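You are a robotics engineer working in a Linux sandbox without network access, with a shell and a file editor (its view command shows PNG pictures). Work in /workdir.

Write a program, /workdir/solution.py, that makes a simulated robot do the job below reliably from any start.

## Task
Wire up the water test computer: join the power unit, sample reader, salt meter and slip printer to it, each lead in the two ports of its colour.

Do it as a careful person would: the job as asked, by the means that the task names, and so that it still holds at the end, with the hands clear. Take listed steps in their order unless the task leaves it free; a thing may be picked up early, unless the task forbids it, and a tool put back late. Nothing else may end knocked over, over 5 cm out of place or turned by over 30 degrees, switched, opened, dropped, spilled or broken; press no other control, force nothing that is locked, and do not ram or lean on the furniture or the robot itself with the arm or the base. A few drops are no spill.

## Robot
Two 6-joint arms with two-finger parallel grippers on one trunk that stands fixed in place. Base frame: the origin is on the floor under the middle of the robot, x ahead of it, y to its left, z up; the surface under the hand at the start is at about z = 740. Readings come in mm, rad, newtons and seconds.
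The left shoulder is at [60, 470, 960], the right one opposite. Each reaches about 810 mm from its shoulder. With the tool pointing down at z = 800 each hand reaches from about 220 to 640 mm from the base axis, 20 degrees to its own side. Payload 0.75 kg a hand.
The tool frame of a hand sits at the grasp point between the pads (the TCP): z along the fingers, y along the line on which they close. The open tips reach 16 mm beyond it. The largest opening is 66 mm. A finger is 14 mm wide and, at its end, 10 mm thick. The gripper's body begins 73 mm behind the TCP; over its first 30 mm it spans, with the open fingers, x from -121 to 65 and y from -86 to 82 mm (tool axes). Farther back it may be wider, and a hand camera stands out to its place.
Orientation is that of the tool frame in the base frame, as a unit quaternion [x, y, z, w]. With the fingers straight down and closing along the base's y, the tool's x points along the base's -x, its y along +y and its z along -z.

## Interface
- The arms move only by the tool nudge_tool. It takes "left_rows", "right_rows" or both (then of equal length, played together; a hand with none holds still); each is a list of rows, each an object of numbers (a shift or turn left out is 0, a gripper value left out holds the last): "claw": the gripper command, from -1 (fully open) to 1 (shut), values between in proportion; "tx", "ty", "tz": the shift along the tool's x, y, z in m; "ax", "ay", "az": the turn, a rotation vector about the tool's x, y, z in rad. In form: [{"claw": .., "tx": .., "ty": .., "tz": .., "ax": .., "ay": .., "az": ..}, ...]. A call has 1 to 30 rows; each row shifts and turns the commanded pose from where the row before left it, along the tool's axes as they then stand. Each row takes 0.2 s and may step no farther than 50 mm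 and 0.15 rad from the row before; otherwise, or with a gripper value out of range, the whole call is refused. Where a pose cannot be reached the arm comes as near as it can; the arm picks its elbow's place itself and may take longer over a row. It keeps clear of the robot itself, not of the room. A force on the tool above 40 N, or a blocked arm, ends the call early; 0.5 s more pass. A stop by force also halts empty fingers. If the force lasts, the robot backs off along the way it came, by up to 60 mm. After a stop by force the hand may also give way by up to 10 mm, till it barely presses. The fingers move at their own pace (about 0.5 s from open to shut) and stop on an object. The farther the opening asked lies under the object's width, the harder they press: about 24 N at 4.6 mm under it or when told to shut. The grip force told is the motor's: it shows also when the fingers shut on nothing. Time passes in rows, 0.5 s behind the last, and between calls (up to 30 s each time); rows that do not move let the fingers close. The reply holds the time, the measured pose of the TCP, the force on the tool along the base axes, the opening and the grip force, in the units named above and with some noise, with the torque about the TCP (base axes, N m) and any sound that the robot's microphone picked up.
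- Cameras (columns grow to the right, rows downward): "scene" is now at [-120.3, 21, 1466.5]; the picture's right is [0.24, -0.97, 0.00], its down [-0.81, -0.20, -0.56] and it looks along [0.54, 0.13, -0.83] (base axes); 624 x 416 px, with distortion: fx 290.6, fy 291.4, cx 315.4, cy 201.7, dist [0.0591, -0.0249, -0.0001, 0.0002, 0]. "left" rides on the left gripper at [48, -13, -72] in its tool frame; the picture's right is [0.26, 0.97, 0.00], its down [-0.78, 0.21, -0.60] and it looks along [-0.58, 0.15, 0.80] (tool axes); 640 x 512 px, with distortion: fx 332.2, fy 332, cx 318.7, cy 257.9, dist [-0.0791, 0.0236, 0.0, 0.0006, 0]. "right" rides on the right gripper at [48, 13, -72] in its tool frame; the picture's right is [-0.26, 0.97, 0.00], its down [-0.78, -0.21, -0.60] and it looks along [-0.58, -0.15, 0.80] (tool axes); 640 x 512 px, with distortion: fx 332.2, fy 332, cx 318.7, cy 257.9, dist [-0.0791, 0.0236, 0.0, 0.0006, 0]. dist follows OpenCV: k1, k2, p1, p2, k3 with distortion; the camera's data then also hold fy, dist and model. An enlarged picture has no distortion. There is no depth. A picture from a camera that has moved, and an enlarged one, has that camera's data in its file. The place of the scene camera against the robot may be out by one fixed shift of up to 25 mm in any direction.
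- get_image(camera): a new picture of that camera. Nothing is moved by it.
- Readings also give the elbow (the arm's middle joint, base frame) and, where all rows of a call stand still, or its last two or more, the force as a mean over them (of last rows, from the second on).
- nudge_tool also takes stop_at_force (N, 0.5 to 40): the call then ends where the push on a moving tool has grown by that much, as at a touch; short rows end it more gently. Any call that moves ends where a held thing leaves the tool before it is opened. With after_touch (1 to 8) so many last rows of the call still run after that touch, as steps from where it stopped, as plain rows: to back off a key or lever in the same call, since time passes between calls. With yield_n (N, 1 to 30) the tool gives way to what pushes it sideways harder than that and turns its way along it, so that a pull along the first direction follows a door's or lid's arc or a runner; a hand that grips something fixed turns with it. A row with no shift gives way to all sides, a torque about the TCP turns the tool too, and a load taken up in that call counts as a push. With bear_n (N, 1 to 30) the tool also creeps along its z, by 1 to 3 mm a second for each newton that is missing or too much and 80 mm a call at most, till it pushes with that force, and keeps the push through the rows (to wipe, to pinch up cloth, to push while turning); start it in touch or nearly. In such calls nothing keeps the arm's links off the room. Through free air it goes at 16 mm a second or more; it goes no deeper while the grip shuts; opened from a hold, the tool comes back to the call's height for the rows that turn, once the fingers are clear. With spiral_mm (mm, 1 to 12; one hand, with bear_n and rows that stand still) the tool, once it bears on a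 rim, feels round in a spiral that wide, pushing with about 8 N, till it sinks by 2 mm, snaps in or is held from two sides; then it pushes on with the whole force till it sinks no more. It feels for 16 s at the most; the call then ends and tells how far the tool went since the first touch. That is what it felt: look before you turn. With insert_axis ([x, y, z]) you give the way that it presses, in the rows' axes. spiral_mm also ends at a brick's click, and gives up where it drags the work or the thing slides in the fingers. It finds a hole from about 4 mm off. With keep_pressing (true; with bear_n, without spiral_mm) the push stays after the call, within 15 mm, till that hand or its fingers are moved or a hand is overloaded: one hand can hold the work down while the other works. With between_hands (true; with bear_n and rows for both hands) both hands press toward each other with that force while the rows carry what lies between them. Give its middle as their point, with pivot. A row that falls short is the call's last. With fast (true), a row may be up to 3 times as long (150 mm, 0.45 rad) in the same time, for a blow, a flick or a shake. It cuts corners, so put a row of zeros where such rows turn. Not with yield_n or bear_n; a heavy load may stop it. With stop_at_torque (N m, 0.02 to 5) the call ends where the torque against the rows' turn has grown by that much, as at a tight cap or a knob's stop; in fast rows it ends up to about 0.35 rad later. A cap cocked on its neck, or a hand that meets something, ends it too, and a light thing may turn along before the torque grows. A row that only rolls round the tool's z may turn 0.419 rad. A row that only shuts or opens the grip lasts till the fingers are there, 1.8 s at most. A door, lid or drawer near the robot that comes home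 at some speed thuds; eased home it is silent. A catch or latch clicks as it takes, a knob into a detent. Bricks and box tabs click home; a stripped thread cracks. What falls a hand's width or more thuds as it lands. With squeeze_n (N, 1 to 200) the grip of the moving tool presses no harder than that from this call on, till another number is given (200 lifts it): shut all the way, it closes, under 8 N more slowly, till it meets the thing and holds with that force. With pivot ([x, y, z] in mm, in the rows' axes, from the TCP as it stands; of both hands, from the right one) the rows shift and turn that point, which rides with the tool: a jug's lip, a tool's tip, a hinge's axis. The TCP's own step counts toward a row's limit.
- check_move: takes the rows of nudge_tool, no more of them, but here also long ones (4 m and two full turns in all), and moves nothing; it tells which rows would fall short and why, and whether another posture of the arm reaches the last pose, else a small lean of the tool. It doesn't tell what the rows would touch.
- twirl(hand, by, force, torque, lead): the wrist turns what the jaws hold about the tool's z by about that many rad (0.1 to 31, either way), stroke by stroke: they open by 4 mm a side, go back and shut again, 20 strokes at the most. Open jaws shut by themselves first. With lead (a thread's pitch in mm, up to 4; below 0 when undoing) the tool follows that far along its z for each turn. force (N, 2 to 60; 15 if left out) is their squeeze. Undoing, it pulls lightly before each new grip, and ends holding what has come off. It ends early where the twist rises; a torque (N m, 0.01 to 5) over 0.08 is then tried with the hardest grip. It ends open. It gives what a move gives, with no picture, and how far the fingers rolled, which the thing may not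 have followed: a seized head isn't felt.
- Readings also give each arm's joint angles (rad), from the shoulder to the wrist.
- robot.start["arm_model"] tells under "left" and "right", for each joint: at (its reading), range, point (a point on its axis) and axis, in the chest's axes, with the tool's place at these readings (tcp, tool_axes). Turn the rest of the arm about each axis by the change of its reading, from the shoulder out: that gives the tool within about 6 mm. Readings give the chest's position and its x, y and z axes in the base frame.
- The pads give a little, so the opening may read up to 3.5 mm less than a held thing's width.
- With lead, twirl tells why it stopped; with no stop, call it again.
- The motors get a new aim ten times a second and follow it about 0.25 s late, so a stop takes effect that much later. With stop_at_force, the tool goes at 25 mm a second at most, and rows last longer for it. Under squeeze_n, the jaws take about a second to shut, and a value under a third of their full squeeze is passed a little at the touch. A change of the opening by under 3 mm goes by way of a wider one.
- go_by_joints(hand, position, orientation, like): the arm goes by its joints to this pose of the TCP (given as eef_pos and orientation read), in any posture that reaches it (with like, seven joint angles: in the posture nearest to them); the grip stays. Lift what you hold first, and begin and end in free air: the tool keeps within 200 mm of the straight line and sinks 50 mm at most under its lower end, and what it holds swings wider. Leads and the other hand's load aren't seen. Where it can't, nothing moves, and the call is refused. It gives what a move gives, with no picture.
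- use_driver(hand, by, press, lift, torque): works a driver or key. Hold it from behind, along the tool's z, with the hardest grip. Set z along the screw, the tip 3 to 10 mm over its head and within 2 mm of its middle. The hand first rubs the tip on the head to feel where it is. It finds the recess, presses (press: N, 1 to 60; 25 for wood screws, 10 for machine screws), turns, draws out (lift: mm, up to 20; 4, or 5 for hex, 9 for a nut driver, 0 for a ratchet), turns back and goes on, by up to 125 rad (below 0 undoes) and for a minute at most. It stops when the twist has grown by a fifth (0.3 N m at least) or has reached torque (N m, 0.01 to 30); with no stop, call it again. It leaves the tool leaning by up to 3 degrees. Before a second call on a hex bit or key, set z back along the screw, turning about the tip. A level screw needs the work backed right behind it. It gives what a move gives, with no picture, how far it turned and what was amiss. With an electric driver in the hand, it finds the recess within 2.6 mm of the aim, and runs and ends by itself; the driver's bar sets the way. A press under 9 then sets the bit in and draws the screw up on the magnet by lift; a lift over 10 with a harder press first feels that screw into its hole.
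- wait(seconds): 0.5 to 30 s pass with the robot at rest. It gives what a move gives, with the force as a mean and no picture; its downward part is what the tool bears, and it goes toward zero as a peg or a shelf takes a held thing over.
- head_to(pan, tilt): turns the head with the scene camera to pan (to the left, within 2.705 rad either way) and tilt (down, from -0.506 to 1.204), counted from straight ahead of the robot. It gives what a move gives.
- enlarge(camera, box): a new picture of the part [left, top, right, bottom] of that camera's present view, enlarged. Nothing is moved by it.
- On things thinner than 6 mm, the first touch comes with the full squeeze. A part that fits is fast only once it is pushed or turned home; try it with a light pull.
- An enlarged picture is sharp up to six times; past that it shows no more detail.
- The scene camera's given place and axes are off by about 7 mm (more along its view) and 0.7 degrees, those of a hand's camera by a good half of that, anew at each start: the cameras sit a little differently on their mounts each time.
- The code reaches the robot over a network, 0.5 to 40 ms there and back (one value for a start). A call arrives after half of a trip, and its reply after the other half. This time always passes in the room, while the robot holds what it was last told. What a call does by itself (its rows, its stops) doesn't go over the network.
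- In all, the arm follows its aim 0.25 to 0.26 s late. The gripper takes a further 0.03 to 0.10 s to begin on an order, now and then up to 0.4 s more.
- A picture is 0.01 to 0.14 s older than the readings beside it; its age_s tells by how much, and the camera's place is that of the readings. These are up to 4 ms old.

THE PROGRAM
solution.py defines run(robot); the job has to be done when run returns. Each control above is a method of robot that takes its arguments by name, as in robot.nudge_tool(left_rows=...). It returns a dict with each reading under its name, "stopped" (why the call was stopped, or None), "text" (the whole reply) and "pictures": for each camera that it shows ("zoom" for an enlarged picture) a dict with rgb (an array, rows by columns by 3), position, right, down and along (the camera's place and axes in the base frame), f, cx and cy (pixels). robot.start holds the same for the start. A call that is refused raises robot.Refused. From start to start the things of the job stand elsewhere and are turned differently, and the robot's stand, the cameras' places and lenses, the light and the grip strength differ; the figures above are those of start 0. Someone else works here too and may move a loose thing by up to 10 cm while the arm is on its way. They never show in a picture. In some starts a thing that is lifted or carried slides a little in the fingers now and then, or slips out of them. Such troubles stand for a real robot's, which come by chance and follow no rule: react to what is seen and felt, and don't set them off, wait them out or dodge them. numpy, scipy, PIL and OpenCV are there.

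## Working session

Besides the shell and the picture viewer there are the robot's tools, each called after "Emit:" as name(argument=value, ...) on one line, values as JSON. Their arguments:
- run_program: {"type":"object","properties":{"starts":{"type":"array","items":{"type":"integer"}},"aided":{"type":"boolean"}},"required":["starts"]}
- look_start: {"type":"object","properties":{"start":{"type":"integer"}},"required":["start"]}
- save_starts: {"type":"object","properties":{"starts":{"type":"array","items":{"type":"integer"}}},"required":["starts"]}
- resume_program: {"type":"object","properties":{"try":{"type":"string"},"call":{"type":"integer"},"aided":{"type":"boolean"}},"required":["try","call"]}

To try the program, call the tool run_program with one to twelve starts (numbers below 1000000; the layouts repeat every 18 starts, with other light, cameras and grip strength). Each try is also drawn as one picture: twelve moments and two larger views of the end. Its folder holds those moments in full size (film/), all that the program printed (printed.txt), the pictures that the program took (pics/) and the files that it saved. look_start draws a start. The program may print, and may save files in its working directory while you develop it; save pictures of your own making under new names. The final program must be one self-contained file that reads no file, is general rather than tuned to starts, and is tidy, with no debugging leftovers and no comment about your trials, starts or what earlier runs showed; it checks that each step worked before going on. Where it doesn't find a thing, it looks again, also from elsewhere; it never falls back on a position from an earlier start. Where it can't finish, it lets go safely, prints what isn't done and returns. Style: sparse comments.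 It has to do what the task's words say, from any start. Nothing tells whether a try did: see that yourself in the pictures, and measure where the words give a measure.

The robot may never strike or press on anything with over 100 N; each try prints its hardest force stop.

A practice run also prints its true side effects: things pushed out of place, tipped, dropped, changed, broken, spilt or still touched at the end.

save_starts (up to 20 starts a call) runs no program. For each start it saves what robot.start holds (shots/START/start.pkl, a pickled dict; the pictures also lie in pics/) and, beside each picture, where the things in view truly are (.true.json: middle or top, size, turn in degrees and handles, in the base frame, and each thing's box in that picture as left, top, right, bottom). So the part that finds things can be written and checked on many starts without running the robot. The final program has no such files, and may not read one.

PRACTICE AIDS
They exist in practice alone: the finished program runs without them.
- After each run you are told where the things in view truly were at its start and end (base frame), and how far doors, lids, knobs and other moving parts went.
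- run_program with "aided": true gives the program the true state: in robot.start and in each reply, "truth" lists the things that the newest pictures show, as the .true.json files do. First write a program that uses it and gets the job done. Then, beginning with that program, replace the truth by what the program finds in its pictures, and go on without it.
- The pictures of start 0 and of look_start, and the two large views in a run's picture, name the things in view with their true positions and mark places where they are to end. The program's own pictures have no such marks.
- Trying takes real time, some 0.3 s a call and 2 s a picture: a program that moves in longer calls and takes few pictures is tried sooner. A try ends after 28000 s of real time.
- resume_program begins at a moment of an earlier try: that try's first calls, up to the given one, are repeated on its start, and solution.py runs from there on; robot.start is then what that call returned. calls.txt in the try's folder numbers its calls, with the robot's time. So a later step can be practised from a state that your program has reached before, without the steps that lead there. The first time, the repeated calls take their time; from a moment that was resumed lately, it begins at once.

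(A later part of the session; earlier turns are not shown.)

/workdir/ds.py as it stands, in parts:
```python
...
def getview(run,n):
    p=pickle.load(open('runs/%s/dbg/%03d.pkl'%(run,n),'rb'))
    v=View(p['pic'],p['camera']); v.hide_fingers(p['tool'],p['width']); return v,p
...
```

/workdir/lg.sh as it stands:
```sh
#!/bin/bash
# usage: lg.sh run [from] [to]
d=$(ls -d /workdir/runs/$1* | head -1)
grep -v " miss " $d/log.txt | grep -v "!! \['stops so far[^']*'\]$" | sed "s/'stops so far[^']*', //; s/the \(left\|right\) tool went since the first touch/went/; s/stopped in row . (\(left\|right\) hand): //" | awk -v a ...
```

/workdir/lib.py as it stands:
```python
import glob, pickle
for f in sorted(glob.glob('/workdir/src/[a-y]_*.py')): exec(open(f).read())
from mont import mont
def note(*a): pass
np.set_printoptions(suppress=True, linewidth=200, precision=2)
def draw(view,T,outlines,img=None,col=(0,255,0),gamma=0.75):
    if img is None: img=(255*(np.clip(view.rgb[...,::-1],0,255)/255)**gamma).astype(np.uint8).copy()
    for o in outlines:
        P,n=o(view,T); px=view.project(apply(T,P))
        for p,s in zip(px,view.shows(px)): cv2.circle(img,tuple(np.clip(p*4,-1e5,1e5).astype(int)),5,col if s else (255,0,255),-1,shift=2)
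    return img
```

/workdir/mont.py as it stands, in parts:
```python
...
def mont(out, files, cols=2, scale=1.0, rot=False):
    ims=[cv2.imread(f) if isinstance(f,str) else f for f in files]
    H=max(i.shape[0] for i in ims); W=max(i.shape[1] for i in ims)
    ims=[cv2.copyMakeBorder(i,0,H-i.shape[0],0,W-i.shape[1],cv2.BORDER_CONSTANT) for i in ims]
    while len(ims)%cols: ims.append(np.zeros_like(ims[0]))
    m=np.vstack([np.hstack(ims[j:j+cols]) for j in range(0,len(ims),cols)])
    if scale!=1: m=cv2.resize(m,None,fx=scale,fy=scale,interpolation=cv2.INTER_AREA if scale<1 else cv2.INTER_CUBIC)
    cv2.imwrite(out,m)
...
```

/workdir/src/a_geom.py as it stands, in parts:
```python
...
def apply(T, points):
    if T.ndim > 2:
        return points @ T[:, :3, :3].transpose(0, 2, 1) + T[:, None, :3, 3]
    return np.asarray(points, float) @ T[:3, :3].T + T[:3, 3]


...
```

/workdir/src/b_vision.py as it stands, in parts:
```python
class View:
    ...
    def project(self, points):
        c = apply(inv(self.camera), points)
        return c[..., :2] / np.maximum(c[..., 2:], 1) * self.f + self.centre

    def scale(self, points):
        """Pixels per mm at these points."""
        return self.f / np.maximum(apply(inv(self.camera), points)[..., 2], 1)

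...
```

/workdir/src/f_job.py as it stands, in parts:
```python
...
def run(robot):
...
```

Emit:
run_program(starts=[63,79,75,59,73,69])

```text
start 63: the program ran to its end; ended at 1003 s after 794 calls; force stops 24, the hardest at 42 N; side effects: none; picture: runs/021_start63/film.png
truly, at the start (base frame, mm): blue lead middle [328.0, 405.0, 743.0]; blue plug middle [430.0, 505.0, 747.0], turned -78.0 degrees; blue plug middle [461.0, 354.0, 747.0], turned -78.0 degrees; black lead middle [356.0, 122.0, 744.0]; black plug middle [422.0, 249.0, 747.0], turned -60.0 degrees; black plug middle [498.0, 116.0, 747.0], turned -61.0 degrees; yellow lead middle [373.0, 4.0, 744.0]; yellow plug middle [502.0, 67.0, 748.0], turned -97.0 degrees; yellow plug middle [486.0, -86.0, 747.0], turned -96.0 degrees; red lead middle [334.0, -246.0, 743.0]; red plug middle [444.0, -152.0, 747.0], turned -82.0 degrees; red plug middle [466.0, -304.0, 747.0], turned -82.0 degrees; sample reader middle [635.0, 342.0, 791.0], turned -87.0 degrees; test computer middle [637.0, 102.0, 877.0], turned -84.0 degrees; salt meter middle [626.0, -123.0, 780.0], turned -89.0 degrees
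truly, at the end (base frame, mm): blue lead middle [452.0, 196.0, 757.0]; blue plug middle [561.0, 333.0, 780.0], turned -87.0 degrees; blue plug middle [549.0, 63.0, 780.0], turned -86.0 degrees; black lead middle [460.0, 309.0, 760.0]; black plug middle [559.0, 476.0, 780.0], turned -82.0 degrees; black plug middle [538.0, 186.0, 780.0], turned -84.0 degrees; yellow lead middle [457.0, -111.0, 764.0]; yellow plug middle [558.0, 0.0, 780.0], turned -84.0 degrees; yellow plug middle [545.0, -278.0, 780.0], turned -88.0 degrees; red lead middle [433.0, -7.0, 757.0]; red plug middle [547.0, 124.0, 780.0], turned -84.0 degrees; red plug middle [538.0, -125.0, 780.0], turned -89.0 degrees; reagent tablet box middle [400.0, 790.0, 748.0], turned 7.0 degrees; power unit middle [652.0, 486.0, 783.0], turned -85.0 degrees; sample reader middle [652.0, 339.0, 791.0], turned -87.0 degrees; slip printer middle [634.0, -275.0, 805.0], turned -88.0 degrees
truly, parts that move: white mailer right inner wall turns from 90 (shut) to 0 (open) degrees: 0 at the start, 0 to 0 on the way, 0 at the end
Trouble: the blue plug sits badly in the fingers.
Trouble: the plug did not snap into the blue port of the sample reader.
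Trouble: the plug did not snap into the black port of the power unit.
All four leads are plugged in.

start 79: the program ran to its end; ended at 878 s after 669 calls; force stops 1, the hardest at 40 N; side effects: none; picture: runs/021_start79/film.png
truly, at the start (base frame, mm): blue lead middle [254.0, 196.0, 743.0]; blue plug middle [367.0, 283.0, 747.0], turned -85.0 degrees; blue plug middle [380.0, 129.0, 747.0], turned -85.0 degrees; black lead middle [173.0, 86.0, 744.0]; black plug middle [294.0, 154.0, 748.0], turned -96.0 degrees; black plug middle [291.0, -2.0, 747.0], turned -97.0 degrees; yellow lead middle [220.0, 39.0, 743.0]; yellow plug middle [364.0, 28.0, 747.0], turned -126.0 degrees; yellow plug middle [272.0, -95.0, 747.0], turned -127.0 degrees; red lead middle [118.0, -272.0, 739.0]; red plug middle [250.0, -212.0, 747.0], turned -97.0 degrees; red plug middle [230.0, -364.0, 747.0], turned -97.0 degrees; sample reader middle [492.0, 248.0, 791.0], turned -87.0 degrees; test computer middle [505.0, 0.0, 877.0], turned -90.0 degrees; salt meter middle [490.0, -231.0, 780.0], turned -95.0 degrees; power unit middle [493.0, 399.0, 783.0], turned -91.0 degrees
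truly, at the end (base frame, mm): blue lead middle [306.0, 103.0, 755.0]; blue plug middle [401.0, 242.0, 780.0], turned -87.0 degrees; blue plug middle [415.0, -31.0, 780.0], turned -90.0 degrees; black lead middle [314.0, 245.0, 759.0]; black plug middle [403.0, 399.0, 780.0], turned -90.0 degrees; black plug middle [414.0, 93.0, 779.0], turned -91.0 degrees; yellow lead middle [309.0, -231.0, 759.0]; yellow plug middle [417.0, -93.0, 780.0], turned -89.0 degrees; yellow plug middle [408.0, -377.0, 780.0], turned -93.0 degrees; red lead middle [301.0, -97.0, 756.0]; red plug middle [417.0, 31.0, 780.0], turned -90.0 degrees; red plug middle [403.0, -222.0, 780.0], turned -95.0 degrees; power unit middle [493.0, 399.0, 783.0], turned -90.0 degrees; slip printer middle [496.0, -382.0, 805.0], turned -93.0 degrees; reagent tablet box middle [250.0, 690.0, 748.0], turned 7.0 degrees; sample reader middle [492.0, 248.0, 791.0], turned -87.0 degrees
Trouble: the plug slipped out of the fingers.
All four leads are plugged in.

start 75: the program ran to its end; ended at 826 s after 617 calls; force stops 0; side effects: none; picture: runs/021_start75/film.png
truly, at the start (base frame, mm): blue lead middle [266.0, 227.0, 743.0]; blue plug middle [380.0, 331.0, 747.0], turned -68.0 degrees; blue plug middle [385.0, 180.0, 747.0], turned -74.0 degrees; black lead middle [346.0, 78.0, 743.0]; black plug middle [473.0, 142.0, 747.0], turned -95.0 degrees; black plug middle [457.0, -11.0, 747.0], turned -96.0 degrees; yellow lead middle [287.0, -94.0, 743.0]; yellow plug middle [378.0, 18.0, 748.0], turned -71.0 degrees; yellow plug middle [427.0, -128.0, 747.0], turned -71.0 degrees; red lead middle [316.0, -420.0, 743.0]; red plug middle [398.0, -300.0, 747.0], turned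 -67.0 degrees; red plug middle [459.0, -442.0, 747.0], turned -67.0 degrees; salt meter middle [605.0, -272.0, 780.0], turned -90.0 degrees; test computer middle [581.0, -49.0, 877.0], turned -92.0 degrees; slip printer middle [599.0, -425.0, 805.0], turned -92.0 degrees; sample reader middle [592.0, 192.0, 791.0], turned -90.0 degrees
truly, at the end (base frame, mm): blue lead middle [401.0, 85.0, 757.0]; blue plug middle [501.0, 192.0, 780.0], turned -91.0 degrees; blue plug middle [489.0, -77.0, 780.0], turned -92.0 degrees; black lead middle [415.0, 158.0, 763.0]; black plug middle [513.0, 328.0, 780.0], turned -87.0 degrees; black plug middle [492.0, 47.0, 779.0], turned -92.0 degrees; yellow lead middle [397.0, -281.0, 757.0]; yellow plug middle [489.0, -139.0, 780.0], turned -91.0 degrees; yellow plug middle [511.0, -421.0, 780.0], turned -93.0 degrees; red lead middle [398.0, -146.0, 758.0]; red plug middle [494.0, -15.0, 780.0], turned -92.0 degrees; red plug middle [517.0, -272.0, 780.0], turned -90.0 degrees; reagent tablet box middle [350.0, 640.0, 748.0], turned 7.0 degrees; slip printer middle [599.0, -425.0, 805.0], turned -92.0 degrees; white mailer right inner wall middle [369.0, 758.0, 741.0], turned to 0.0 degrees (shut 90.0, open 0.0); white mailer right wall top middle [369.0, 789.0, 741.0], turned to 0.0 degrees (shut 90.0, open 0.0)
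truly, parts that move: white mailer right inner wall turns from 90 (shut) to 0 (open) degrees: 0 at the start, 0 to 0 on the way, 0 at the end; white mailer right wall top turns from 90 (shut) to 0 (open) degrees: 0 at the start, 0 to 0 on the way, 0 at the end
All four leads are plugged in.

start 59: the program ran to its end; ended at 722 s after 561 calls; force stops 9, the hardest at 46 N; side effects: none; picture: runs/021_start59/film.png
truly, at the start (base frame, mm): blue lead middle [267.0, 357.0, 743.0]; blue plug middle [382.0, 443.0, 747.0], turned -86.0 degrees; blue plug middle [392.0, 289.0, 747.0], turned -86.0 degrees; black lead middle [336.0, 257.0, 743.0]; black plug middle [479.0, 265.0, 747.0], turned -120.0 degrees; black plug middle [403.0, 131.0, 747.0], turned -120.0 degrees; yellow lead middle [298.0, -73.0, 743.0]; yellow plug middle [404.0, 25.0, 747.0], turned -80.0 degrees; yellow plug middle [432.0, -127.0, 747.0], turned -80.0 degrees; red lead middle [306.0, -280.0, 743.0]; red plug middle [414.0, -183.0, 747.0], turned -80.0 degrees; red plug middle [440.0, -335.0, 747.0], turned -80.0 degrees; salt meter middle [595.0, -179.0, 780.0], turned -91.0 degrees; sample reader middle [605.0, 288.0, 791.0], turned -90.0 degrees; test computer middle [598.0, 47.0, 877.0], turned -88.0 degrees
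truly, at the end (base frame, mm): blue lead middle [409.0, 151.0, 757.0]; blue plug middle [515.0, 288.0, 780.0], turned -90.0 degrees; blue plug middle [508.0, 13.0, 780.0], turned -88.0 degrees; black lead middle [395.0, 272.0, 757.0]; black plug middle [488.0, 423.0, 780.0], turned -81.0 degrees; black plug middle [504.0, 137.0, 780.0], turned -89.0 degrees; yellow lead middle [393.0, -143.0, 761.0]; yellow plug middle [512.0, -49.0, 780.0], turned -88.0 degrees; yellow plug middle [489.0, -296.0, 780.0], turned -110.0 degrees; red lead middle [397.0, -54.0, 758.0]; red plug middle [509.0, 75.0, 780.0], turned -87.0 degrees; red plug middle [507.0, -177.0, 780.0], turned -91.0 degrees; reagent tablet box middle [350.0, 740.0, 748.0], turned 7.0 degrees; power unit middle [578.0, 435.0, 783.0], turned -82.0 degrees; slip printer middle [576.0, -321.0, 805.0], turned -105.0 degrees; sample reader middle [605.0, 288.0, 791.0], turned -90.0 degrees
Trouble: the plug slipped out of the fingers.
Trouble: the plug did not snap into the blue port of the computer.
Trouble: the yellow port of the slip printer is not where it was.
Trouble: the yellow port of the slip printer is not where it was.
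All four leads are plugged in.

start 73: the program ran to its end; ended at 1550 s after 1183 calls; force stops 20, the hardest at 53 N; side effects: none; picture: runs/021_start73/film.png
truly, at the start (base frame, mm): blue lead middle [264.0, 435.0, 743.0]; blue plug middle [396.0, 491.0, 747.0], turned -100.0 degrees; blue plug middle [370.0, 339.0, 747.0], turned -100.0 degrees; black lead middle [285.0, 62.0, 744.0]; black plug middle [391.0, 155.0, 747.0], turned -82.0 degrees; black plug middle [418.0, 4.0, 747.0], turned -82.0 degrees; yellow lead middle [256.0, 14.0, 743.0]; yellow plug middle [397.0, 51.0, 747.0], turned -107.0 degrees; yellow plug middle [349.0, -96.0, 747.0], turned -108.0 degrees; red lead middle [287.0, -207.0, 743.0]; red plug middle [415.0, -139.0, 747.0], turned -94.0 degrees; red plug middle [403.0, -293.0, 747.0], turned -94.0 degrees; test computer middle [546.0, 98.0, 877.0], turned -92.0 degrees; salt meter middle [550.0, -128.0, 780.0], turned -94.0 degrees; sample reader middle [549.0, 330.0, 791.0], turned -91.0 degrees
truly, at the end (base frame, mm): blue lead middle [354.0, 203.0, 759.0]; blue plug middle [465.0, 328.0, 780.0], turned -90.0 degrees; blue plug middle [455.0, 69.0, 780.0], turned -92.0 degrees; black lead middle [332.0, 97.0, 752.0]; black plug middle [459.0, 193.0, 780.0], turned -91.0 degrees; black plug middle [433.0, -19.0, 750.0], turned -100.0 degrees; yellow lead middle [346.0, -102.0, 758.0]; yellow plug middle [455.0, 6.0, 780.0], turned -89.0 degrees; yellow plug middle [455.0, -247.0, 780.0], turned -110.0 degrees; red lead middle [351.0, 0.0, 760.0]; red plug middle [459.0, 131.0, 780.0], turned -91.0 degrees; red plug middle [463.0, -121.0, 780.0], turned -94.0 degrees; power unit middle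 [536.0, 469.0, 783.0], turned -93.0 degrees; sample reader middle [556.0, 328.0, 791.0], turned -90.0 degrees; slip printer middle [543.0, -271.0, 805.0], turned -104.0 degrees; reagent tablet box middle [300.0, 790.0, 748.0], turned 7.0 degrees
rouble: no arm reaches the black plug.
Trouble: no arm reaches the black plug.
Trouble: no arm reaches the black plug.
Trouble: no arm reaches the black plug.
Trouble: no arm reaches the black plug.
Trouble: the right arm was stopped: stopped in row 3 (right hand): the force on the tool passed its limit at 53 N (the readings are from after the stop); the commanded pose is now the measured one.
Trouble: the right arm was stopped: stopped in row 4 (right hand): the force on the tool passed its limit at 40 N (the readings are from after the stop); the commanded pose is now the measured one.
Trouble: the right arm was stopped: stopped in row 4 (right hand): the force on the tool passed its limit at 40 N (the readings are from after the stop); the commanded pose is now the measured one.
Not done: no plug is surely home in the black port of the power unit, the yellow port of the slip printer.

start 69: the program ran to its end; ended at 1860 s after 1341 calls; force stops 13, the hardest at 40 N; side effects: none; picture: runs/021_start69/film.png
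truly, at the start (base frame, mm): blue lead middle [248.0, 426.0, 742.0]; blue plug middle [376.0, 490.0, 747.0], turned -96.0 degrees; blue plug middle [360.0, 337.0, 747.0], turned -96.0 degrees; black lead middle [336.0, 28.0, 743.0]; black plug middle [414.0, 151.0, 747.0], turned -66.0 degrees; black plug middle [475.0, 10.0, 747.0], turned -67.0 degrees; yellow lead middle [285.0, 17.0, 744.0]; yellow plug middle [422.0, 68.0, 747.0], turned -100.0 degrees; yellow plug middle [390.0, -77.0, 747.0], turned -99.0 degrees; red lead middle [332.0, -165.0, 743.0]; red plug middle [468.0, -116.0, 747.0], turned -102.0 degrees; red plug middle [436.0, -266.0, 747.0], turned -102.0 degrees; sample reader middle [600.0, 328.0, 791.0], turned -93.0 degrees; salt meter middle [605.0, -122.0, 780.0], turned -90.0 degrees; power unit middle [588.0, 478.0, 783.0], turned -87.0 degrees; test computer middle [597.0, 96.0, 877.0], turned -90.0 degrees
truly, at the end (base frame, mm): blue lead middle [406.0, 198.0, 757.0]; blue plug middle [516.0, 324.0, 780.0], turned -90.0 degrees; blue plug middle [506.0, 65.0, 780.0], turned -91.0 degrees; black lead middle [444.0, 259.0, 768.0]; black plug middle [428.0, 28.0, 753.0], turned 11.0 degrees; black plug middle [495.0, 466.0, 780.0], turned -78.0 degrees; yellow lead middle [436.0, -85.0, 762.0]; yellow plug middle [507.0, 4.0, 780.0], turned -93.0 degrees; yellow plug middle [510.0, -268.0, 781.0], turned -97.0 degrees; red lead middle [404.0, -2.0, 757.0]; red plug middle [509.0, 127.0, 780.0], turned -90.0 degrees; red plug middle [517.0, -122.0, 780.0], turned -90.0 degrees; power unit middle [588.0, 476.0, 783.0], turned -85.0 degrees; reagent tablet box middle [350.0, 790.0, 748.0], turned 7.0 degrees; sample reader middle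 [606.0, 325.0, 791.0], turned -90.0 degrees; slip printer middle [598.0, -278.0, 805.0], turned -96.0 degrees
truly, parts that move: white mailer right inner wall turns from 90 (shut) to 0 (open) degrees: 0 at the start, 0 to 0 on the way, 0 at the end
Trouble: the plug did not snap into the blue port of the sample reader.
Trouble: the plug did not snap into the blue port of the sample reader.
Trouble: the black plug lies otherwise than it seemed.
Trouble: no arm reaches the black plug.
Trouble: no arm reaches the black plug.
Trouble: no arm reaches the black plug.
Trouble: no arm reaches the black plug.
Trouble: no arm reaches the black plug.
Trouble: no arm reaches the black plug.
Trouble: no arm reaches the black plug.
Trouble: no arm reaches the black plug.
Trouble: no arm reaches the black plug.
Not done: no plug is surely home in the black port of the computer.
```

```bash
cd /workdir && for r in 73 69; do echo == $r; grep -E " plan |^Trouble|TOW|TOPPLE|DRAW|CAME|MOVED|untangle|not moved|pop|thud|inspect" runs/021_start$r/log.txt | sed 's/the \([a-z]*\) port of the /\1>/; s/\.00//g' | cut -c1-150 | uniq -f1 | head -64; done
```

```text
== 73
#49 p6 plan red>computer <409 -143 747 y-3> right tilt 26 cost 27.07 spot <280 -150 747 y0> wish
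#57 p8 DRAW BACK
#78 p12 plan red>computer <277 -142 747 y3> right tilt 0 cost 15.63 spot <256 -114 747 y0> wish
#106 p18 plan yellow>slip printer <343 -98 747 y-18> right tilt 14 cost 6.27 spot <340 -60 747 y0> wish
#137 p24 plan red>salt meter <398 -298 747 y-3> right tilt 26 cost 0.59 spot None 
#184 p36 plan blue>computer <364 340 747 y-9> left tilt 14 cost 22.28 spot <292 192 747 y-18> wish
#191 p38 TOW
#221 p44 plan blue>sample reader <390 490 747 y21> left tilt 14 cost 0.18 spot None 
#229 p46 TOW
Trouble: the plug did not snap into blue>sample reader.
#314 p62 PORT MOVED blue>sample reader <477 330 780 y0>
#325 p66 plan blue>sample reader <354 328 747 y-18> left tilt 14 cost 1.17 spot None 
#335 p69 TOW
#345 p71 DRAW BACK
Trouble: no arm reaches the black plug.
#435 p94 untangle (black) -99.94
#436 p94 plan yellow>computer <391 49 747 y-18> left tilt 38 cost 2.90 spot None 
#443 p96 DRAW BACK
#480 p106 plan yellow>slip printer <326 -52 747 y6> right tilt 20 cost 0.04 spot None 
Trouble: the plug did not snap into yellow>slip printer.
#567 p122 PORT MOVED yellow>slip printer <472 -273 780 y0>
#578 p126 plan black>computer <385 155 747 y18> left tilt 20 cost 0.04 spot None 
#619 p138 plan red>computer <316 -102 747 y36> right tilt 14 cost 31.11 spot <268 -150 747 y0> wish
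#646 p144 plan yellow>slip printer <301 -233 747 y-39> right tilt 14 cost 0.70 spot None 
#698 p157 plan black>power unit <295 159 747 y-36> left tilt -15 cost 23.84 spot <256 174 747 y-36> wish
Trouble: the black plug lies otherwise than it seemed.
#707 p158 plan blue>computer <293 183 747 y-27> left tilt 14 cost 1.86 spot None 
#714 p160 DRAW BACK
#754 p170 plan red>computer <318 -116 747 y12> right tilt 14 cost 23.73 spot <268 -42 747 y0> 
#785 p176 plan red>computer <261 -27 747 y15> right tilt 0 cost 16.51 spot <268 -6 747 y0> 
#793 p178 DRAW BACK
#814 p182 plan red>computer <262 3 747 y15> right tilt 0 cost 19.34 spot <268 -6 747 y0> 
#822 p184 DRAW BACK
#843 p188 plan red>computer <262 7 747 y18> left tilt -15 cost 25.43 spot <268 -6 747 y0> 
#850 p190 DRAW BACK
#871 p194 plan red>computer <266 -8 747 y9> left tilt 14 cost 8.63 spot None 
#878 p196 DRAW BACK
Trouble: no arm reaches the black plug.
#1045 p239 inspect yellow>computer gap -0.13 0.99 48 0.66 [1.0 1.7 -0.1 -0.0 0.1 1.7] [-1.0 -0.1 -0.0 -0.0 0.0]
#1047 p240 inspect blue>computer gap -0.49 1 41 0.77 [1.3 2.4 0.9 0.0 -0.3 1.7] [-0.0 -0.1 0.0 0.0 -0.0]
#1049 p241 inspect red>computer gap -0.46 0.99 46 0.80 [-0.1 2.2 1.6 0.0 -0.6 0.8] [-0.1 -0.1 0.0 0.0 0.0]
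#1051 p242 inspect black>computer gap -1.29 0.99 47 0.38 [-0.4 1.7 0.9 0.0 -0.6 0.9] [2.7 0.0 0.0 0.0 0.0]
#1053 p243 inspect blue>sample reader gap -0.64 0.99 41 0.75 [-0.9 2.5 1.4 0.0 -0.4 0.6] [-0.1 -0.1 0.0 0.0 0.0]
#1057 p244 inspect red>salt meter gap -0.61 0.97 47 0.63 [2.4 -5.5 1.0 -0.0 -0.4 -1.4] [0.1 -0.1 -0.0 0.0 0.0]
#1059 p245 inspect yellow>slip printer gap 1.18 0.51 41 0.22 [-1.0 7.6 -4.3 -0.0 0.1 -1.8] [2.8 0.0 -0.0 -0.0 -0.0]
Trouble: the right arm was stopped: stopped in row 3 (right hand): the force on the tool passed its limit at 53 N (the readings are from after the sto
#1104 p258 inspect yellow>computer gap -0.12 0.97 50 0.64 [0.0 -0.0 -0.0 -0.0 0.0 1.8] [-0.8 -0.1 -0.0 -0.0 0.1]
#1106 p259 inspect blue>computer gap -0.45 1 41 0.78 [-0.2 -0.0 -0.2 0.0 -0.2 1.8] [-0.0 -0.1 0.0 0.0 -0.0]
#1108 p260 inspect red>computer gap -0.52 0.99 48 0.80 [0.0 0.0 -0.4 0.0 -0.6 0.8] [-0.1 -0.1 0.0 0.0 0.0]
#1110 p261 inspect black>computer gap -1.18 0.99 46 0.38 [0.3 0.4 0.2 0.0 -0.6 1.0] [2.5 0.0 0.0 0.0 0.0]
#1112 p262 inspect blue>sample reader gap -0.65 0.99 41 0.74 [0.3 -0.2 0.0 0.0 -0.4 0.7] [-0.1 -0.1 0.0 0.0 0.0]
#1116 p263 inspect red>salt meter gap -0.58 0.99 46 0.64 [-0.5 -0.5 -0.8 -0.0 -0.4 -1.4] [0.2 -0.1 0.0 -0.0 0.0]
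#1118 p264 inspect yellow>slip printer gap 3.86 0.59 41 0.22 [4.1 1.6 -1.2 -0.0 -0.3 -2.9] [1.3 0.0 0.0 0.0 -0.0]
Trouble: the right arm was stopped: stopped in row 4 (right hand): the force on the tool passed its limit at 40 N (the readings are from after the sto
#1163 p277 inspect yellow>computer gap -0.13 0.99 48 0.63 [0.0 -0.1 0.2 -0.0 0.1 1.7] [-0.8 -0.1 0.0 -0.0 0.1]
#1165 p278 inspect blue>computer gap -0.45 0.99 42 0.78 [-0.3 0.2 0.1 0.0 -0.2 1.7] [-0.1 -0.1 0.0 0.0 -0.0]
#1167 p279 inspect red>computer gap -0.45 0.99 47 0.80 [-0.1 -0.1 0.1 0.0 -0.7 0.7] [-0.2 -0.0 0.0 0.0 0.0]
#1169 p280 inspect black>computer gap -1.32 0.97 47 0.37 [-0.4 0.0 0.0 0.0 -0.6 1.0] [2.5 0.0 0.0 0.0 0.0]
#1171 p281 inspect blue>sample reader gap -0.63 0.99 40 0.76 [-0.5 0.3 0.1 0.0 -0.4 0.7] [-0.1 -0.1 0.0 0.0 0.0]
#1175 p282 inspect red>salt meter gap -0.51 0.99 48 0.60 [-0.4 0.2 -0.1 -0.0 -0.4 -1.4] [-0.1 -0.0 -0.0 0.0 0.0]
#1177 p283 inspect yellow>slip printer gap 4.34 0.60 40 0.18 [1.7 -0.0 -0.8 -0.0 -0.2 -1.9] [2.3 -0.0 -0.0 0.0 -0.0]
Trouble: the right arm was stopped: stopped in row 4 (right hand): the force on the tool passed its limit at 40 N (the readings are from after the sto
== 69
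#39 p2 plan red>computer <452 -120 747 y-12> right tilt 20 cost 10.49 spot <292 -96 747 y-18> wish
#46 p4 DRAW BACK
#57 p4 plan red>computer <304 -98 747 y6> right tilt 14 cost 9.33 spot <292 -96 747 y-18> wish
#57 p4 not moved red>computer 22.66
#58 p4 plan red>salt meter <419 -269 747 y-12> right tilt 20 cost 0.04 spot None 
#91 p12 plan blue>computer <349 328 747 y-6> left tilt 14 cost 22.03 spot <292 264 747 y0> wish
#108 p14 plan blue>sample reader <366 479 747 y0> left tilt 14 cost 1.85 spot None 
Trouble: the plug did not snap into blue>sample reader.
#201 p30 PORT MOVED blue>sample reader <519 316 780 y0>
#202 p30 plan blue>sample reader <398 322 747 y-36> left tilt 14 cost 0.17 spot None 
#211 p33 DRAW BACK
Trouble: the plug did not snap into blue>sample reader.
#298 p47 plan blue>sample reader <407 317 747 y-36> left tilt 14 cost 0.43 spot None 
#308 p50 DRAW BACK
#343 p57 untangle (yellow) 74.49
#344 p57 plan yellow>slip printer <375 -81 747 y-9> right tilt 14 cost 41.65 spot <328 -186 747 y18> wish
#364 p60 untangle (yellow) 69.91
#365 p60 plan yellow>computer <405 54 747 y23> right tilt 26 cost 52.24 spot <412 -78 747 y0> wish
#373 p62 DRAW BACK
#387 p63 untangle (yellow) -53.21
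#388 p63 plan black>computer <463 4 747 y23> right tilt 26 cost 7.66 spot <340 -6 747 y18> wish
#395 p65 DRAW BACK
#406 p65 plan yellow>computer <385 -78 747 y-9> right tilt 44 cost 6.71 spot None 
#413 p67 DRAW BACK
#452 p77 plan black>power unit <401 143 747 y23> left tilt 14 cost 7.01 spot <340 192 747 y18> wish
#480 p83 plan black>computer <344 195 747 y15> left tilt 20 cost 0.04 spot None 
#511 p91 plan black>power unit <345 -16 747 y-30> left tilt 14 cost 0.13 spot None 
#544 p99 plan yellow>slip printer <240 148 747 y-120> left tilt 26 cost 16.08 spot <424 -60 747 y-36> 
#551 p101 DRAW BACK
#562 p101 plan yellow>slip printer <416 -22 747 y-66> left tilt 26 cost 13.01 spot <424 -60 747 y-36> 
#579 p103 plan yellow>slip printer <418 -24 747 y-66> left tilt 26 cost 18.01 spot <424 -60 747 y-36> 
#597 p105 plan yellow>slip printer <414 -26 747 y-66> left tilt 26 cost 22.96 spot <424 -60 747 y-36> 
#614 p107 plan yellow>slip printer <424 -41 747 y-69> left tilt 26 cost 27.97 spot <424 -60 747 y-36> 
#631 p109 plan yellow>slip printer <414 -28 747 y-66> left tilt 26 cost 32.94 spot <424 -60 747 y-36> 
#648 p111 plan yellow>slip printer <421 -29 747 y-63> left tilt 26 cost 37.92 spot <424 -60 747 y-36> 
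#665 p113 plan yellow>slip printer <419 -31 747 y-66> left tilt 26 cost 42.94 spot <424 -60 747 y-36> 
#682 p115 plan yellow>slip printer <417 -29 747 y-66> left tilt 26 cost 47.95 spot <424 -60 747 y-36> 
#699 p117 plan yellow>slip printer <419 -28 747 y-63> left tilt 26 cost 52.91 spot <424 -60 747 y-36> 
#716 p119 plan yellow>slip printer <419 -30 747 y-63> left tilt 26 cost 57.90 spot <424 -60 747 y-36> 
#733 p121 plan yellow>slip printer <421 -33 747 y-63> left tilt 26 cost 62.88 spot <424 -60 747 y-36> 
#750 p123 plan yellow>slip printer <417 -31 747 y-66> left tilt 26 cost 67.93 spot <424 -60 747 y-36> 
#768 p125 plan yellow>slip printer <419 -30 747 y-63> left tilt 26 cost 72.90 spot <424 -60 747 y-36> 
#786 p127 plan yellow>slip printer <416 -31 747 y-66> left tilt 26 cost 77.92 spot <424 -60 747 y-36> 
#803 p129 plan yellow>slip printer <419 -31 747 y-66> left tilt 26 cost 82.94 spot <424 -60 747 y-36> 
#821 p131 plan yellow>slip printer <415 -32 747 y-66> left tilt 26 cost 87.91 spot <424 -60 747 y-36> 
#839 p133 plan yellow>slip printer <418 -32 747 y-66> left tilt 26 cost 92.93 spot <424 -60 747 y-36> 
#857 p135 plan yellow>slip printer <421 -31 747 y-63> left tilt 26 cost 97.90 spot <424 -60 747 y-36> 
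#875 p137 plan yellow>slip printer <419 -31 747 y-63> left tilt 26 cost 102.89 spot <424 -60 747 y-36> 
#893 p139 plan yellow>slip printer <421 -31 747 y-63> left tilt 26 cost 107.90 spot <424 -60 747 y-36> 
#910 p141 plan yellow>slip printer <421 -31 747 y-63> left tilt 26 cost 112.90 spot <424 -60 747 y-36> 
#929 p143 plan yellow>slip printer <419 -31 747 y-66> left tilt 26 cost 117.94 spot <424 -60 747 y-36> 
#947 p145 plan yellow>slip printer <420 -31 747 y-63> right tilt 14 cost 115.77 spot None 
#956 p147 !! ['heard: pop']
#983 p153 CAME OUT black>computer
#994 p157 plan black>computer <204 356 747 y12> left tilt -15 cost 10.36 spot <292 336 747 y18> 
Trouble: the black plug lies otherwise than it seemed.
Trouble: no arm reaches the black plug.
#1047 p170 plan blue>computer <317 244 747 y-30> left tilt 14 cost 7.27 spot None 
#1054 p172 DRAW BACK
#1094 p182 plan red>computer <293 -67 747 y56> right tilt 14 cost 7.16 spot <292 -42 747 y18> 
#1121 p188 plan red>computer <297 -43 747 y42> left tilt 14 cost 7.39 spot None 
Trouble: no arm reaches the black plug.
#1310 p237 inspect blue>computer gap -0.56 0.99 42 0.77 [1.0 -1.4 1.1 0.0 -0.3 0.7] [-0.2 -0.1 0.0 0.0 -0.0]
#1312 p238 inspect red>computer gap -0.49 0.99 48 0.77 [3.0 -1.3 0.6 0.0 -0.6 1.0] [-0.0 -0.0 0.0 0.0 0.0]
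```

View /workdir/runs/021_start73/film.png

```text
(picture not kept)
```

```bash
cd /workdir && W=190 ./lg.sh 021_start73 0 700 | grep -E "loose black|stand|crossings|untangle|check|no arm|ports" | uniq -f2 | head -30; echo; W=190 ./lg.sh 021_start69 330 560 | grep -E "loose (black|yellow)|stand|crossings|untangle|check|no arm| plan" | uniq -f2 | head -40
```

```text
#29 p0 ports (<457 476 780 y0>, <471 192 780 y0>, <470 332 780 y0>, <468 67 780 y0>, <473 -126 780 y0>, <469 130 780 y0>, <456 -279 780 y0>, <466 4 780 y0>)
#48 p6 loose black ((0.79, <385 156 747 y9>), (0.49, <407 0 747 y-177>), (0.47, <132 659 747 y75>))
#77 p12 loose black ((0.79, <385 156 747 y9>), (0.52, <98 554 747 y-84>), (0.48, <407 0 747 y-177>))
#105 p18 loose black ((0.79, <385 156 747 y9>), (0.53, <412 0 747 y6>), (0.53, <100 554 747 y-84>))
#136 p24 loose black ((0.80, <385 156 747 y9>), (0.53, <98 535 747 y-87>), (0.49, <408 1 747 y180>))
#183 p36 loose black ((0.79, <385 156 747 y9>), (0.51, <98 534 747 y-87>), (0.48, <408 1 747 y180>))
#220 p44 loose black ((0.79, <385 156 747 y9>), (0.48, <407 1 747 y180>), (0.44, <130 611 747 y-78>))
#324 p66 loose black ((0.80, <385 156 747 y9>), (0.52, <98 527 747 y92>), (0.49, <408 1 747 y180>))
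#380 p81 loose black ((0.79, <385 156 747 y9>), (0.53, <100 551 747 y92>), (0.48, <407 1 747 y180>))
#381 p81 check left hand would fall short: row 2, 3, 4, 5, 6, 7 (row 2: the arm would meet the robot's body; short by 29.0 mm and 0.192 rad; anot
#382 p81 check left hand would fall short: row 2, 3, 4, 5, 6 (row 2: the arm would meet the robot's body; short by 42.0 mm and 0.244 rad; another
Trouble: no arm reaches the black plug.
#397 p85 loose black ((0.79, <385 156 747 y9>), (0.52, <99 557 747 y-84>), (0.48, <134 669 747 y75>))
#398 p85 check left hand would fall short: row 2, 3, 4, 5, 6, 7 (row 2: the arm would meet the robot's body; short by 29.0 mm and 0.192 rad; anot
#399 p85 check left hand would fall short: row 2, 3, 4, 5, 6, 7 (row 2: the arm would meet the robot's body; short by 44.0 mm and 0.244 rad; anot
Trouble: no arm reaches the black plug.
#414 p89 loose black ((0.80, <385 156 747 y9>), (0.53, <102 515 747 y92>), (0.51, <100 566 747 y92>))
#415 p89 check left hand would fall short: row 2, 3, 4, 5, 6, 7 (row 2: the arm would meet the robot's body; short by 40.0 mm and 0.262 rad; anot
#416 p89 check left hand would fall short: row 2, 3, 4, 5, 6 (row 2: the arm would meet the robot's body; short by 38.0 mm and 0.227 rad; another
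Trouble: no arm reaches the black plug.
#431 p93 loose black ((0.79, <385 156 747 y9>), (0.53, <99 541 747 y92>), (0.48, <408 1 747 y180>))
#432 p93 stand [223.8 116.0 747.5] 0.21 left <301 109 963 y180> 25.00
#435 p94 crossings ((black, [220.9 99.1 743.0]))
#435 p94 untangle (black) -99.94
#479 p106 loose black ((0.80, <385 156 747 y9>), (0.53, <100 559 747 y92>), (0.43, <136 660 747 y72>))
#577 p126 loose black ((0.82, <385 155 747 y18>), (0.53, <103 507 747 y92>), (0.52, <99 567 747 y92>))
#618 p138 loose black ((0.53, <293 159 747 y-42>), (0.53, <101 553 747 y-84>), (0.44, <135 617 747 y-87>))
#645 p144 loose black ((0.53, <285 157 747 y63>), (0.52, <101 543 747 y-87>), (0.40, <133 643 747 y78>))
#697 p157 loose black ((0.54, <295 159 747 y-36>), (0.53, <102 534 747 y-87>), (0.47, <104 491 747 y89>))

#339 p56 loose black ((0.95, <401 143 747 y23>), (0.77, <463 2 747 y21>), (0.31, <403 -438 747 y-9>))
#339 p56 loose yellow ((0.93, <408 60 747 y-12>), (0.90, <375 -81 747 y-9>))
#340 p56 stand [273.3 18.8 747.5] 0.67 left <398 103 917 y-140> 45.00
#343 p57 crossings ((yellow, [286.0 83.1 743.0]))
#343 p57 untangle (yellow) 74.49
#344 p57 plan the yellow port of the slip printer <375 -81 747 y-9> right tilt 14.00 cost 41.65 spot <328 -186 747 y18> wish
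#360 p59 loose black ((0.94, <401 143 747 y23>), (0.77, <463 2 747 y21>), (0.31, <402 -436 747 y-3>))
#360 p59 loose yellow ((0.93, <405 54 747 y23>), (0.88, <334 -189 747 y-6>))
#361 p59 stand [277.4 -36.5 747.5] 0.33 right <327 -45 963 y160> 15.00
#364 p60 crossings ((yellow, [250.4 7.5 743.0]))
#364 p60 untangle (yellow) 69.91
#365 p60 plan the yellow port of the computer <405 54 747 y23> right tilt 26.00 cost 52.24 spot <412 -78 747 y0> wish
#383 p62 loose black ((0.93, <401 143 747 y23>), (0.80, <463 4 747 y23>), (0.32, <402 -436 747 y-3>))
#383 p62 loose yellow ((0.89, <413 -76 747 y-12>), (0.88, <335 -189 747 y-12>))
#384 p62 stand [277.5 -53.2 747.5] 0.33 right <362 -75 954 y160> 25.00
#387 p63 crossings ((yellow, [325.8 -48.2 743.0]))
#387 p63 untangle (yellow) -53.21
#388 p63 plan the black port of the computer <463 4 747 y23> right tilt 26.00 cost 7.66 spot <340 -6 747 y18> wish
#405 p65 loose black ((0.93, <401 143 747 y23>), (0.86, <339 -8 747 y18>), (0.32, <402 -438 747 y-9>))
#405 p65 loose yellow ((0.88, <335 -188 747 y-12>), (0.86, <385 -78 747 y-9>))
#406 p65 plan the yellow port of the computer <385 -78 747 y-9> right tilt 44.00 cost 6.71 spot None 
#451 p77 loose black ((0.93, <401 143 747 y23>), (0.66, <339 -11 747 y15>), (0.64, <198 160 747 y18>))
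#451 p77 loose yellow ((0.87, <338 -190 747 y-27>))
#452 p77 plan the black port of the power unit <401 143 747 y23> left tilt 14.00 cost 7.01 spot <340 192 747 y18> wish
#479 p83 loose black ((0.91, <344 195 747 y15>), (0.67, <197 157 747 y15>), (0.66, <341 -11 747 y6>))
#479 p83 loose yellow ((0.90, <339 -191 747 y-33>))
#480 p83 plan the black port of the computer <344 195 747 y15> left tilt 20.00 cost 0.04 spot None 
#510 p91 loose black ((0.75, <345 -16 747 y-30>))
#510 p91 loose yellow ((0.91, <339 -190 747 y-33>))
#511 p91 plan the black port of the power unit <345 -16 747 y-30> left tilt 14.00 cost 0.13 spot None 
#543 p99 loose yellow ((0.83, <240 148 747 y-120>))
#544 p99 plan the yellow port of the slip printer <240 148 747 y-120> left tilt 26.00 cost 16.08 spot <424 -60 747 y-36> 
```

```bash
cd /workdir && W=125 ./lg.sh 021_start69 108 200 | cut -d' ' -f2- | head -64
```

```text
p14 plan the blue port of the sample reader <366 479 747 y0> left tilt 14.00 cost 1.85 spot None 
p15 plug blue 0.95 0.96 [1.7 7.2 -2.8 -1.2 1.0 4.7]
p16 plug2 [0.0 0.0 0.0 -0.8 -0.2 -0.0] 0.99 clutter (21, 25, 24, 17, 17, 18, 15, 12, 8, 7, 5, 3, 0, 0)
p16 grip 5.00 0 17.00
p17 held [-1.3 -0.2 0.1 0.1 -1.7 1.0] 0.98 77
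p18 port [0.8 4.5 -0.6 -1.0 -1.9 -0.5] 0.97 136
p19 held [-0.0 0.1 0.0 0.3 -0.0 0.2] 0.97 78 0.13
p19 near [0.4 -0.1 -1.2 0.0 -0.0 0.0] 0.94 126 tip [-23.0 1.0 -0.4 -0.0 0.3 0.3]
p20 held [-0.1 0.1 0.1 0.2 -0.0 0.1] 0.94 79 0.15
p20 near [-0.6 -0.5 0.0 -0.1 0.8 0.0] 0.95 81 tip [-7.4 1.2 0.1 -0.1 -0.8 0.2]
p21 held [-0.1 0.1 0.1 0.2 -0.1 0.1] 0.79 78 0.19
p21 near [0.1 -0.2 -0.4 0.0 0.1 -0.1] 0.00 22 tip [-0.2 -0.2 0.5 0.2 -0.1 -0.3]
p21 enter [1.8 -0.2 -1.3] [-14.5 2.9 3.4]
p21 enter [2.8 0.2 -1.2] [-16.2 4.3 1.5]
p21 enter [3.2 0.3 -1.2] [-17.9 2.9 2.4]
p21 enter [3.2 0.2 -0.9] [-9.0 1.0 -10.0]
p21 enter [3.8 -0.3 -1.4] [-19.6 6.5 6.2]
p21 enter [4.1 -0.2 -1.6] [-20.8 4.4 11.0]
p21 enter [4.1 -0.3 -0.3] [-4.9 0.3 -9.2]
p21 enter [4.3 -0.1 -0.2] [-11.5 1.9 -6.1]
p21 enter [6.1 -0.1 -1.5] [-9.5 0.4 9.5]
p22 held [-0.1 0.1 0.2 0.1 0.4 -0.2] 0.92 76 0.12
p22 near [1.1 0.0 0.4 0.0 0.2 -0.1] 0.00 21 tip [5.0 -0.1 -1.8 0.1 0.4 0.7]
p22 seat [6.2 0.0 -1.6] [-23.6 4.3 12.0] False
p22 seat [6.2 -0.0 -1.7] [-32.5 8.3 12.6] False
p22 !! ['the force on the tool passed its limit at 40 N (the readings are from after the stop)']
p22 seat [5.8 -0.1 -1.7] [1.0 -0.9 5.9] False
p22 seat [6.9 -0.1 -1.7] [-9.8 2.4 17.2] False
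p22 seat [6.9 -0.0 -1.6] [-28.7 6.2 14.3] False
p22 seat [5.9 -1.7 -2.2] [-37.8 5.8 9.9] False
p22 seat [7.7 -1.9 -1.7] [-5.2 -1.5 4.8] False
p22 !! ['the force on the tool passed its limit at 40 N (the readings are from after the stop)']
p22 seat [7.6 -2.2 -1.7] [1.3 -1.0 5.7] False
p22 !! ['the force on the tool passed its limit at 40 N (the readings are from after the stop)']
p22 seat [6.5 -3.3 -2.7] [5.7 -2.9 6.3] False
p22 BACK OUT
p23 held [-0.0 0.2 -0.3 0.2 -0.9 -0.7] 0.98 76 0.15
p23 near [4.9 -3.2 0.4 0.0 -0.9 0.9] 0.94 121 tip [-26.1 4.1 2.5 0.3 0.5 -1.5]
p24 held [-0.1 0.2 -0.2 0.2 -1.0 -0.7] 0.89 77 0.24
p24 near [-1.0 -0.4 -0.6 0.0 1.3 0.4] 0.98 61 tip [-6.5 1.3 2.7 -0.1 -1.6 -0.5]
p25 held [-0.0 0.2 -0.2 0.2 -1.1 -0.7] 0.80 75 0.24
p25 near [0.2 -0.1 -0.4 -0.0 0.1 -0.1] 0.00 23 tip [-1.1 -1.0 1.1 -0.4 0.2 0.1]
p25 enter [1.8 0.8 -1.2] [-13.3 4.1 1.5]
p25 enter [3.0 0.5 -1.2] [-16.5 3.9 2.0]
p25 enter [3.3 0.6 -1.3] [-19.1 5.0 3.2]
p25 enter [3.1 0.6 -0.8] [-3.4 0.6 -11.9]
p25 enter [3.7 -0.3 -1.5] [-21.3 8.6 6.1]
p25 enter [4.0 -0.2 -1.7] [-23.5 4.8 11.5]
p25 enter [3.3 -0.1 -1.1] [-6.8 -0.8 -9.7]
p25 enter [3.5 -0.2 -0.9] [-5.7 2.1 -7.0]
p25 enter [4.3 -1.0 -1.6] [-24.8 4.5 8.2]
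p25 enter [4.5 -1.2 -1.7] [-29.3 5.8 10.5]
p26 held [-0.2 0.2 0.1 0.1 0.2 -0.8] 0.89 76 0.24
p26 near [0.1 -1.3 -0.2 -0.0 0.0 0.1] 0.00 21 tip [4.4 0.2 -1.5 -0.1 0.7 1.1]
p26 seat [4.6 -1.2 -1.8] [-28.5 6.4 11.3] False
p26 seat [4.7 -1.1 -1.9] [-28.1 5.6 13.7] False
p26 seat [4.7 -1.2 -1.9] [-32.2 4.6 13.0] False
p26 seat [5.5 -1.0 -2.2] [-10.8 -1.5 18.1] False
p26 seat [3.1 -0.6 -2.6] [-26.3 2.9 15.5] False
p26 seat [5.4 -1.4 -1.8] [-3.4 -1.9 4.7] False
p26 !! ['the force on the tool passed its limit at 40 N (the readings are from after the stop)']
p26 seat [5.2 -1.5 -1.8] [1.1 -1.5 7.1] False
p26 !! ['the force on the tool passed its limit at 40 N (the readings are from after the stop)']
p26 seat [3.7 -2.9 -2.4] [5.6 -1.6 6.6] False
```

```bash
cd /workdir && cat > pv.py <<'E'
# pv.py run n1 n2 ... : raw crops round the pin
from ds import *
import sys
ims=[]
for a in sys.argv[1:]:
    if '_' in a: run=a; continue
    v,p=getview(run,int(a)); im=p['pic']['rgb'][...,::-1].copy()
    c=v.project(apply(p['tool'],[-14,0,12])); k=380/(2*19*v.scale(p['tool'][:3,3]))
    im=cv2.warpAffine(im,np.array([[k,0,190-k*c[0]],[0,k,190-k*c[1]]]),(380,380),flags=cv2.INTER_CUBIC)
    im=(255*(im/255)**0.7).astype(np.uint8); cv2.putText(im,run[-2:]+' '+a,(3,15),0,.5,(255,255,0),1); ims.append(im)
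mont('v/m.png',ims,4,1)
E
python3 pv.py 021_start69 19 20 21 22 24 25 26 29
```

```text
(no output)
```

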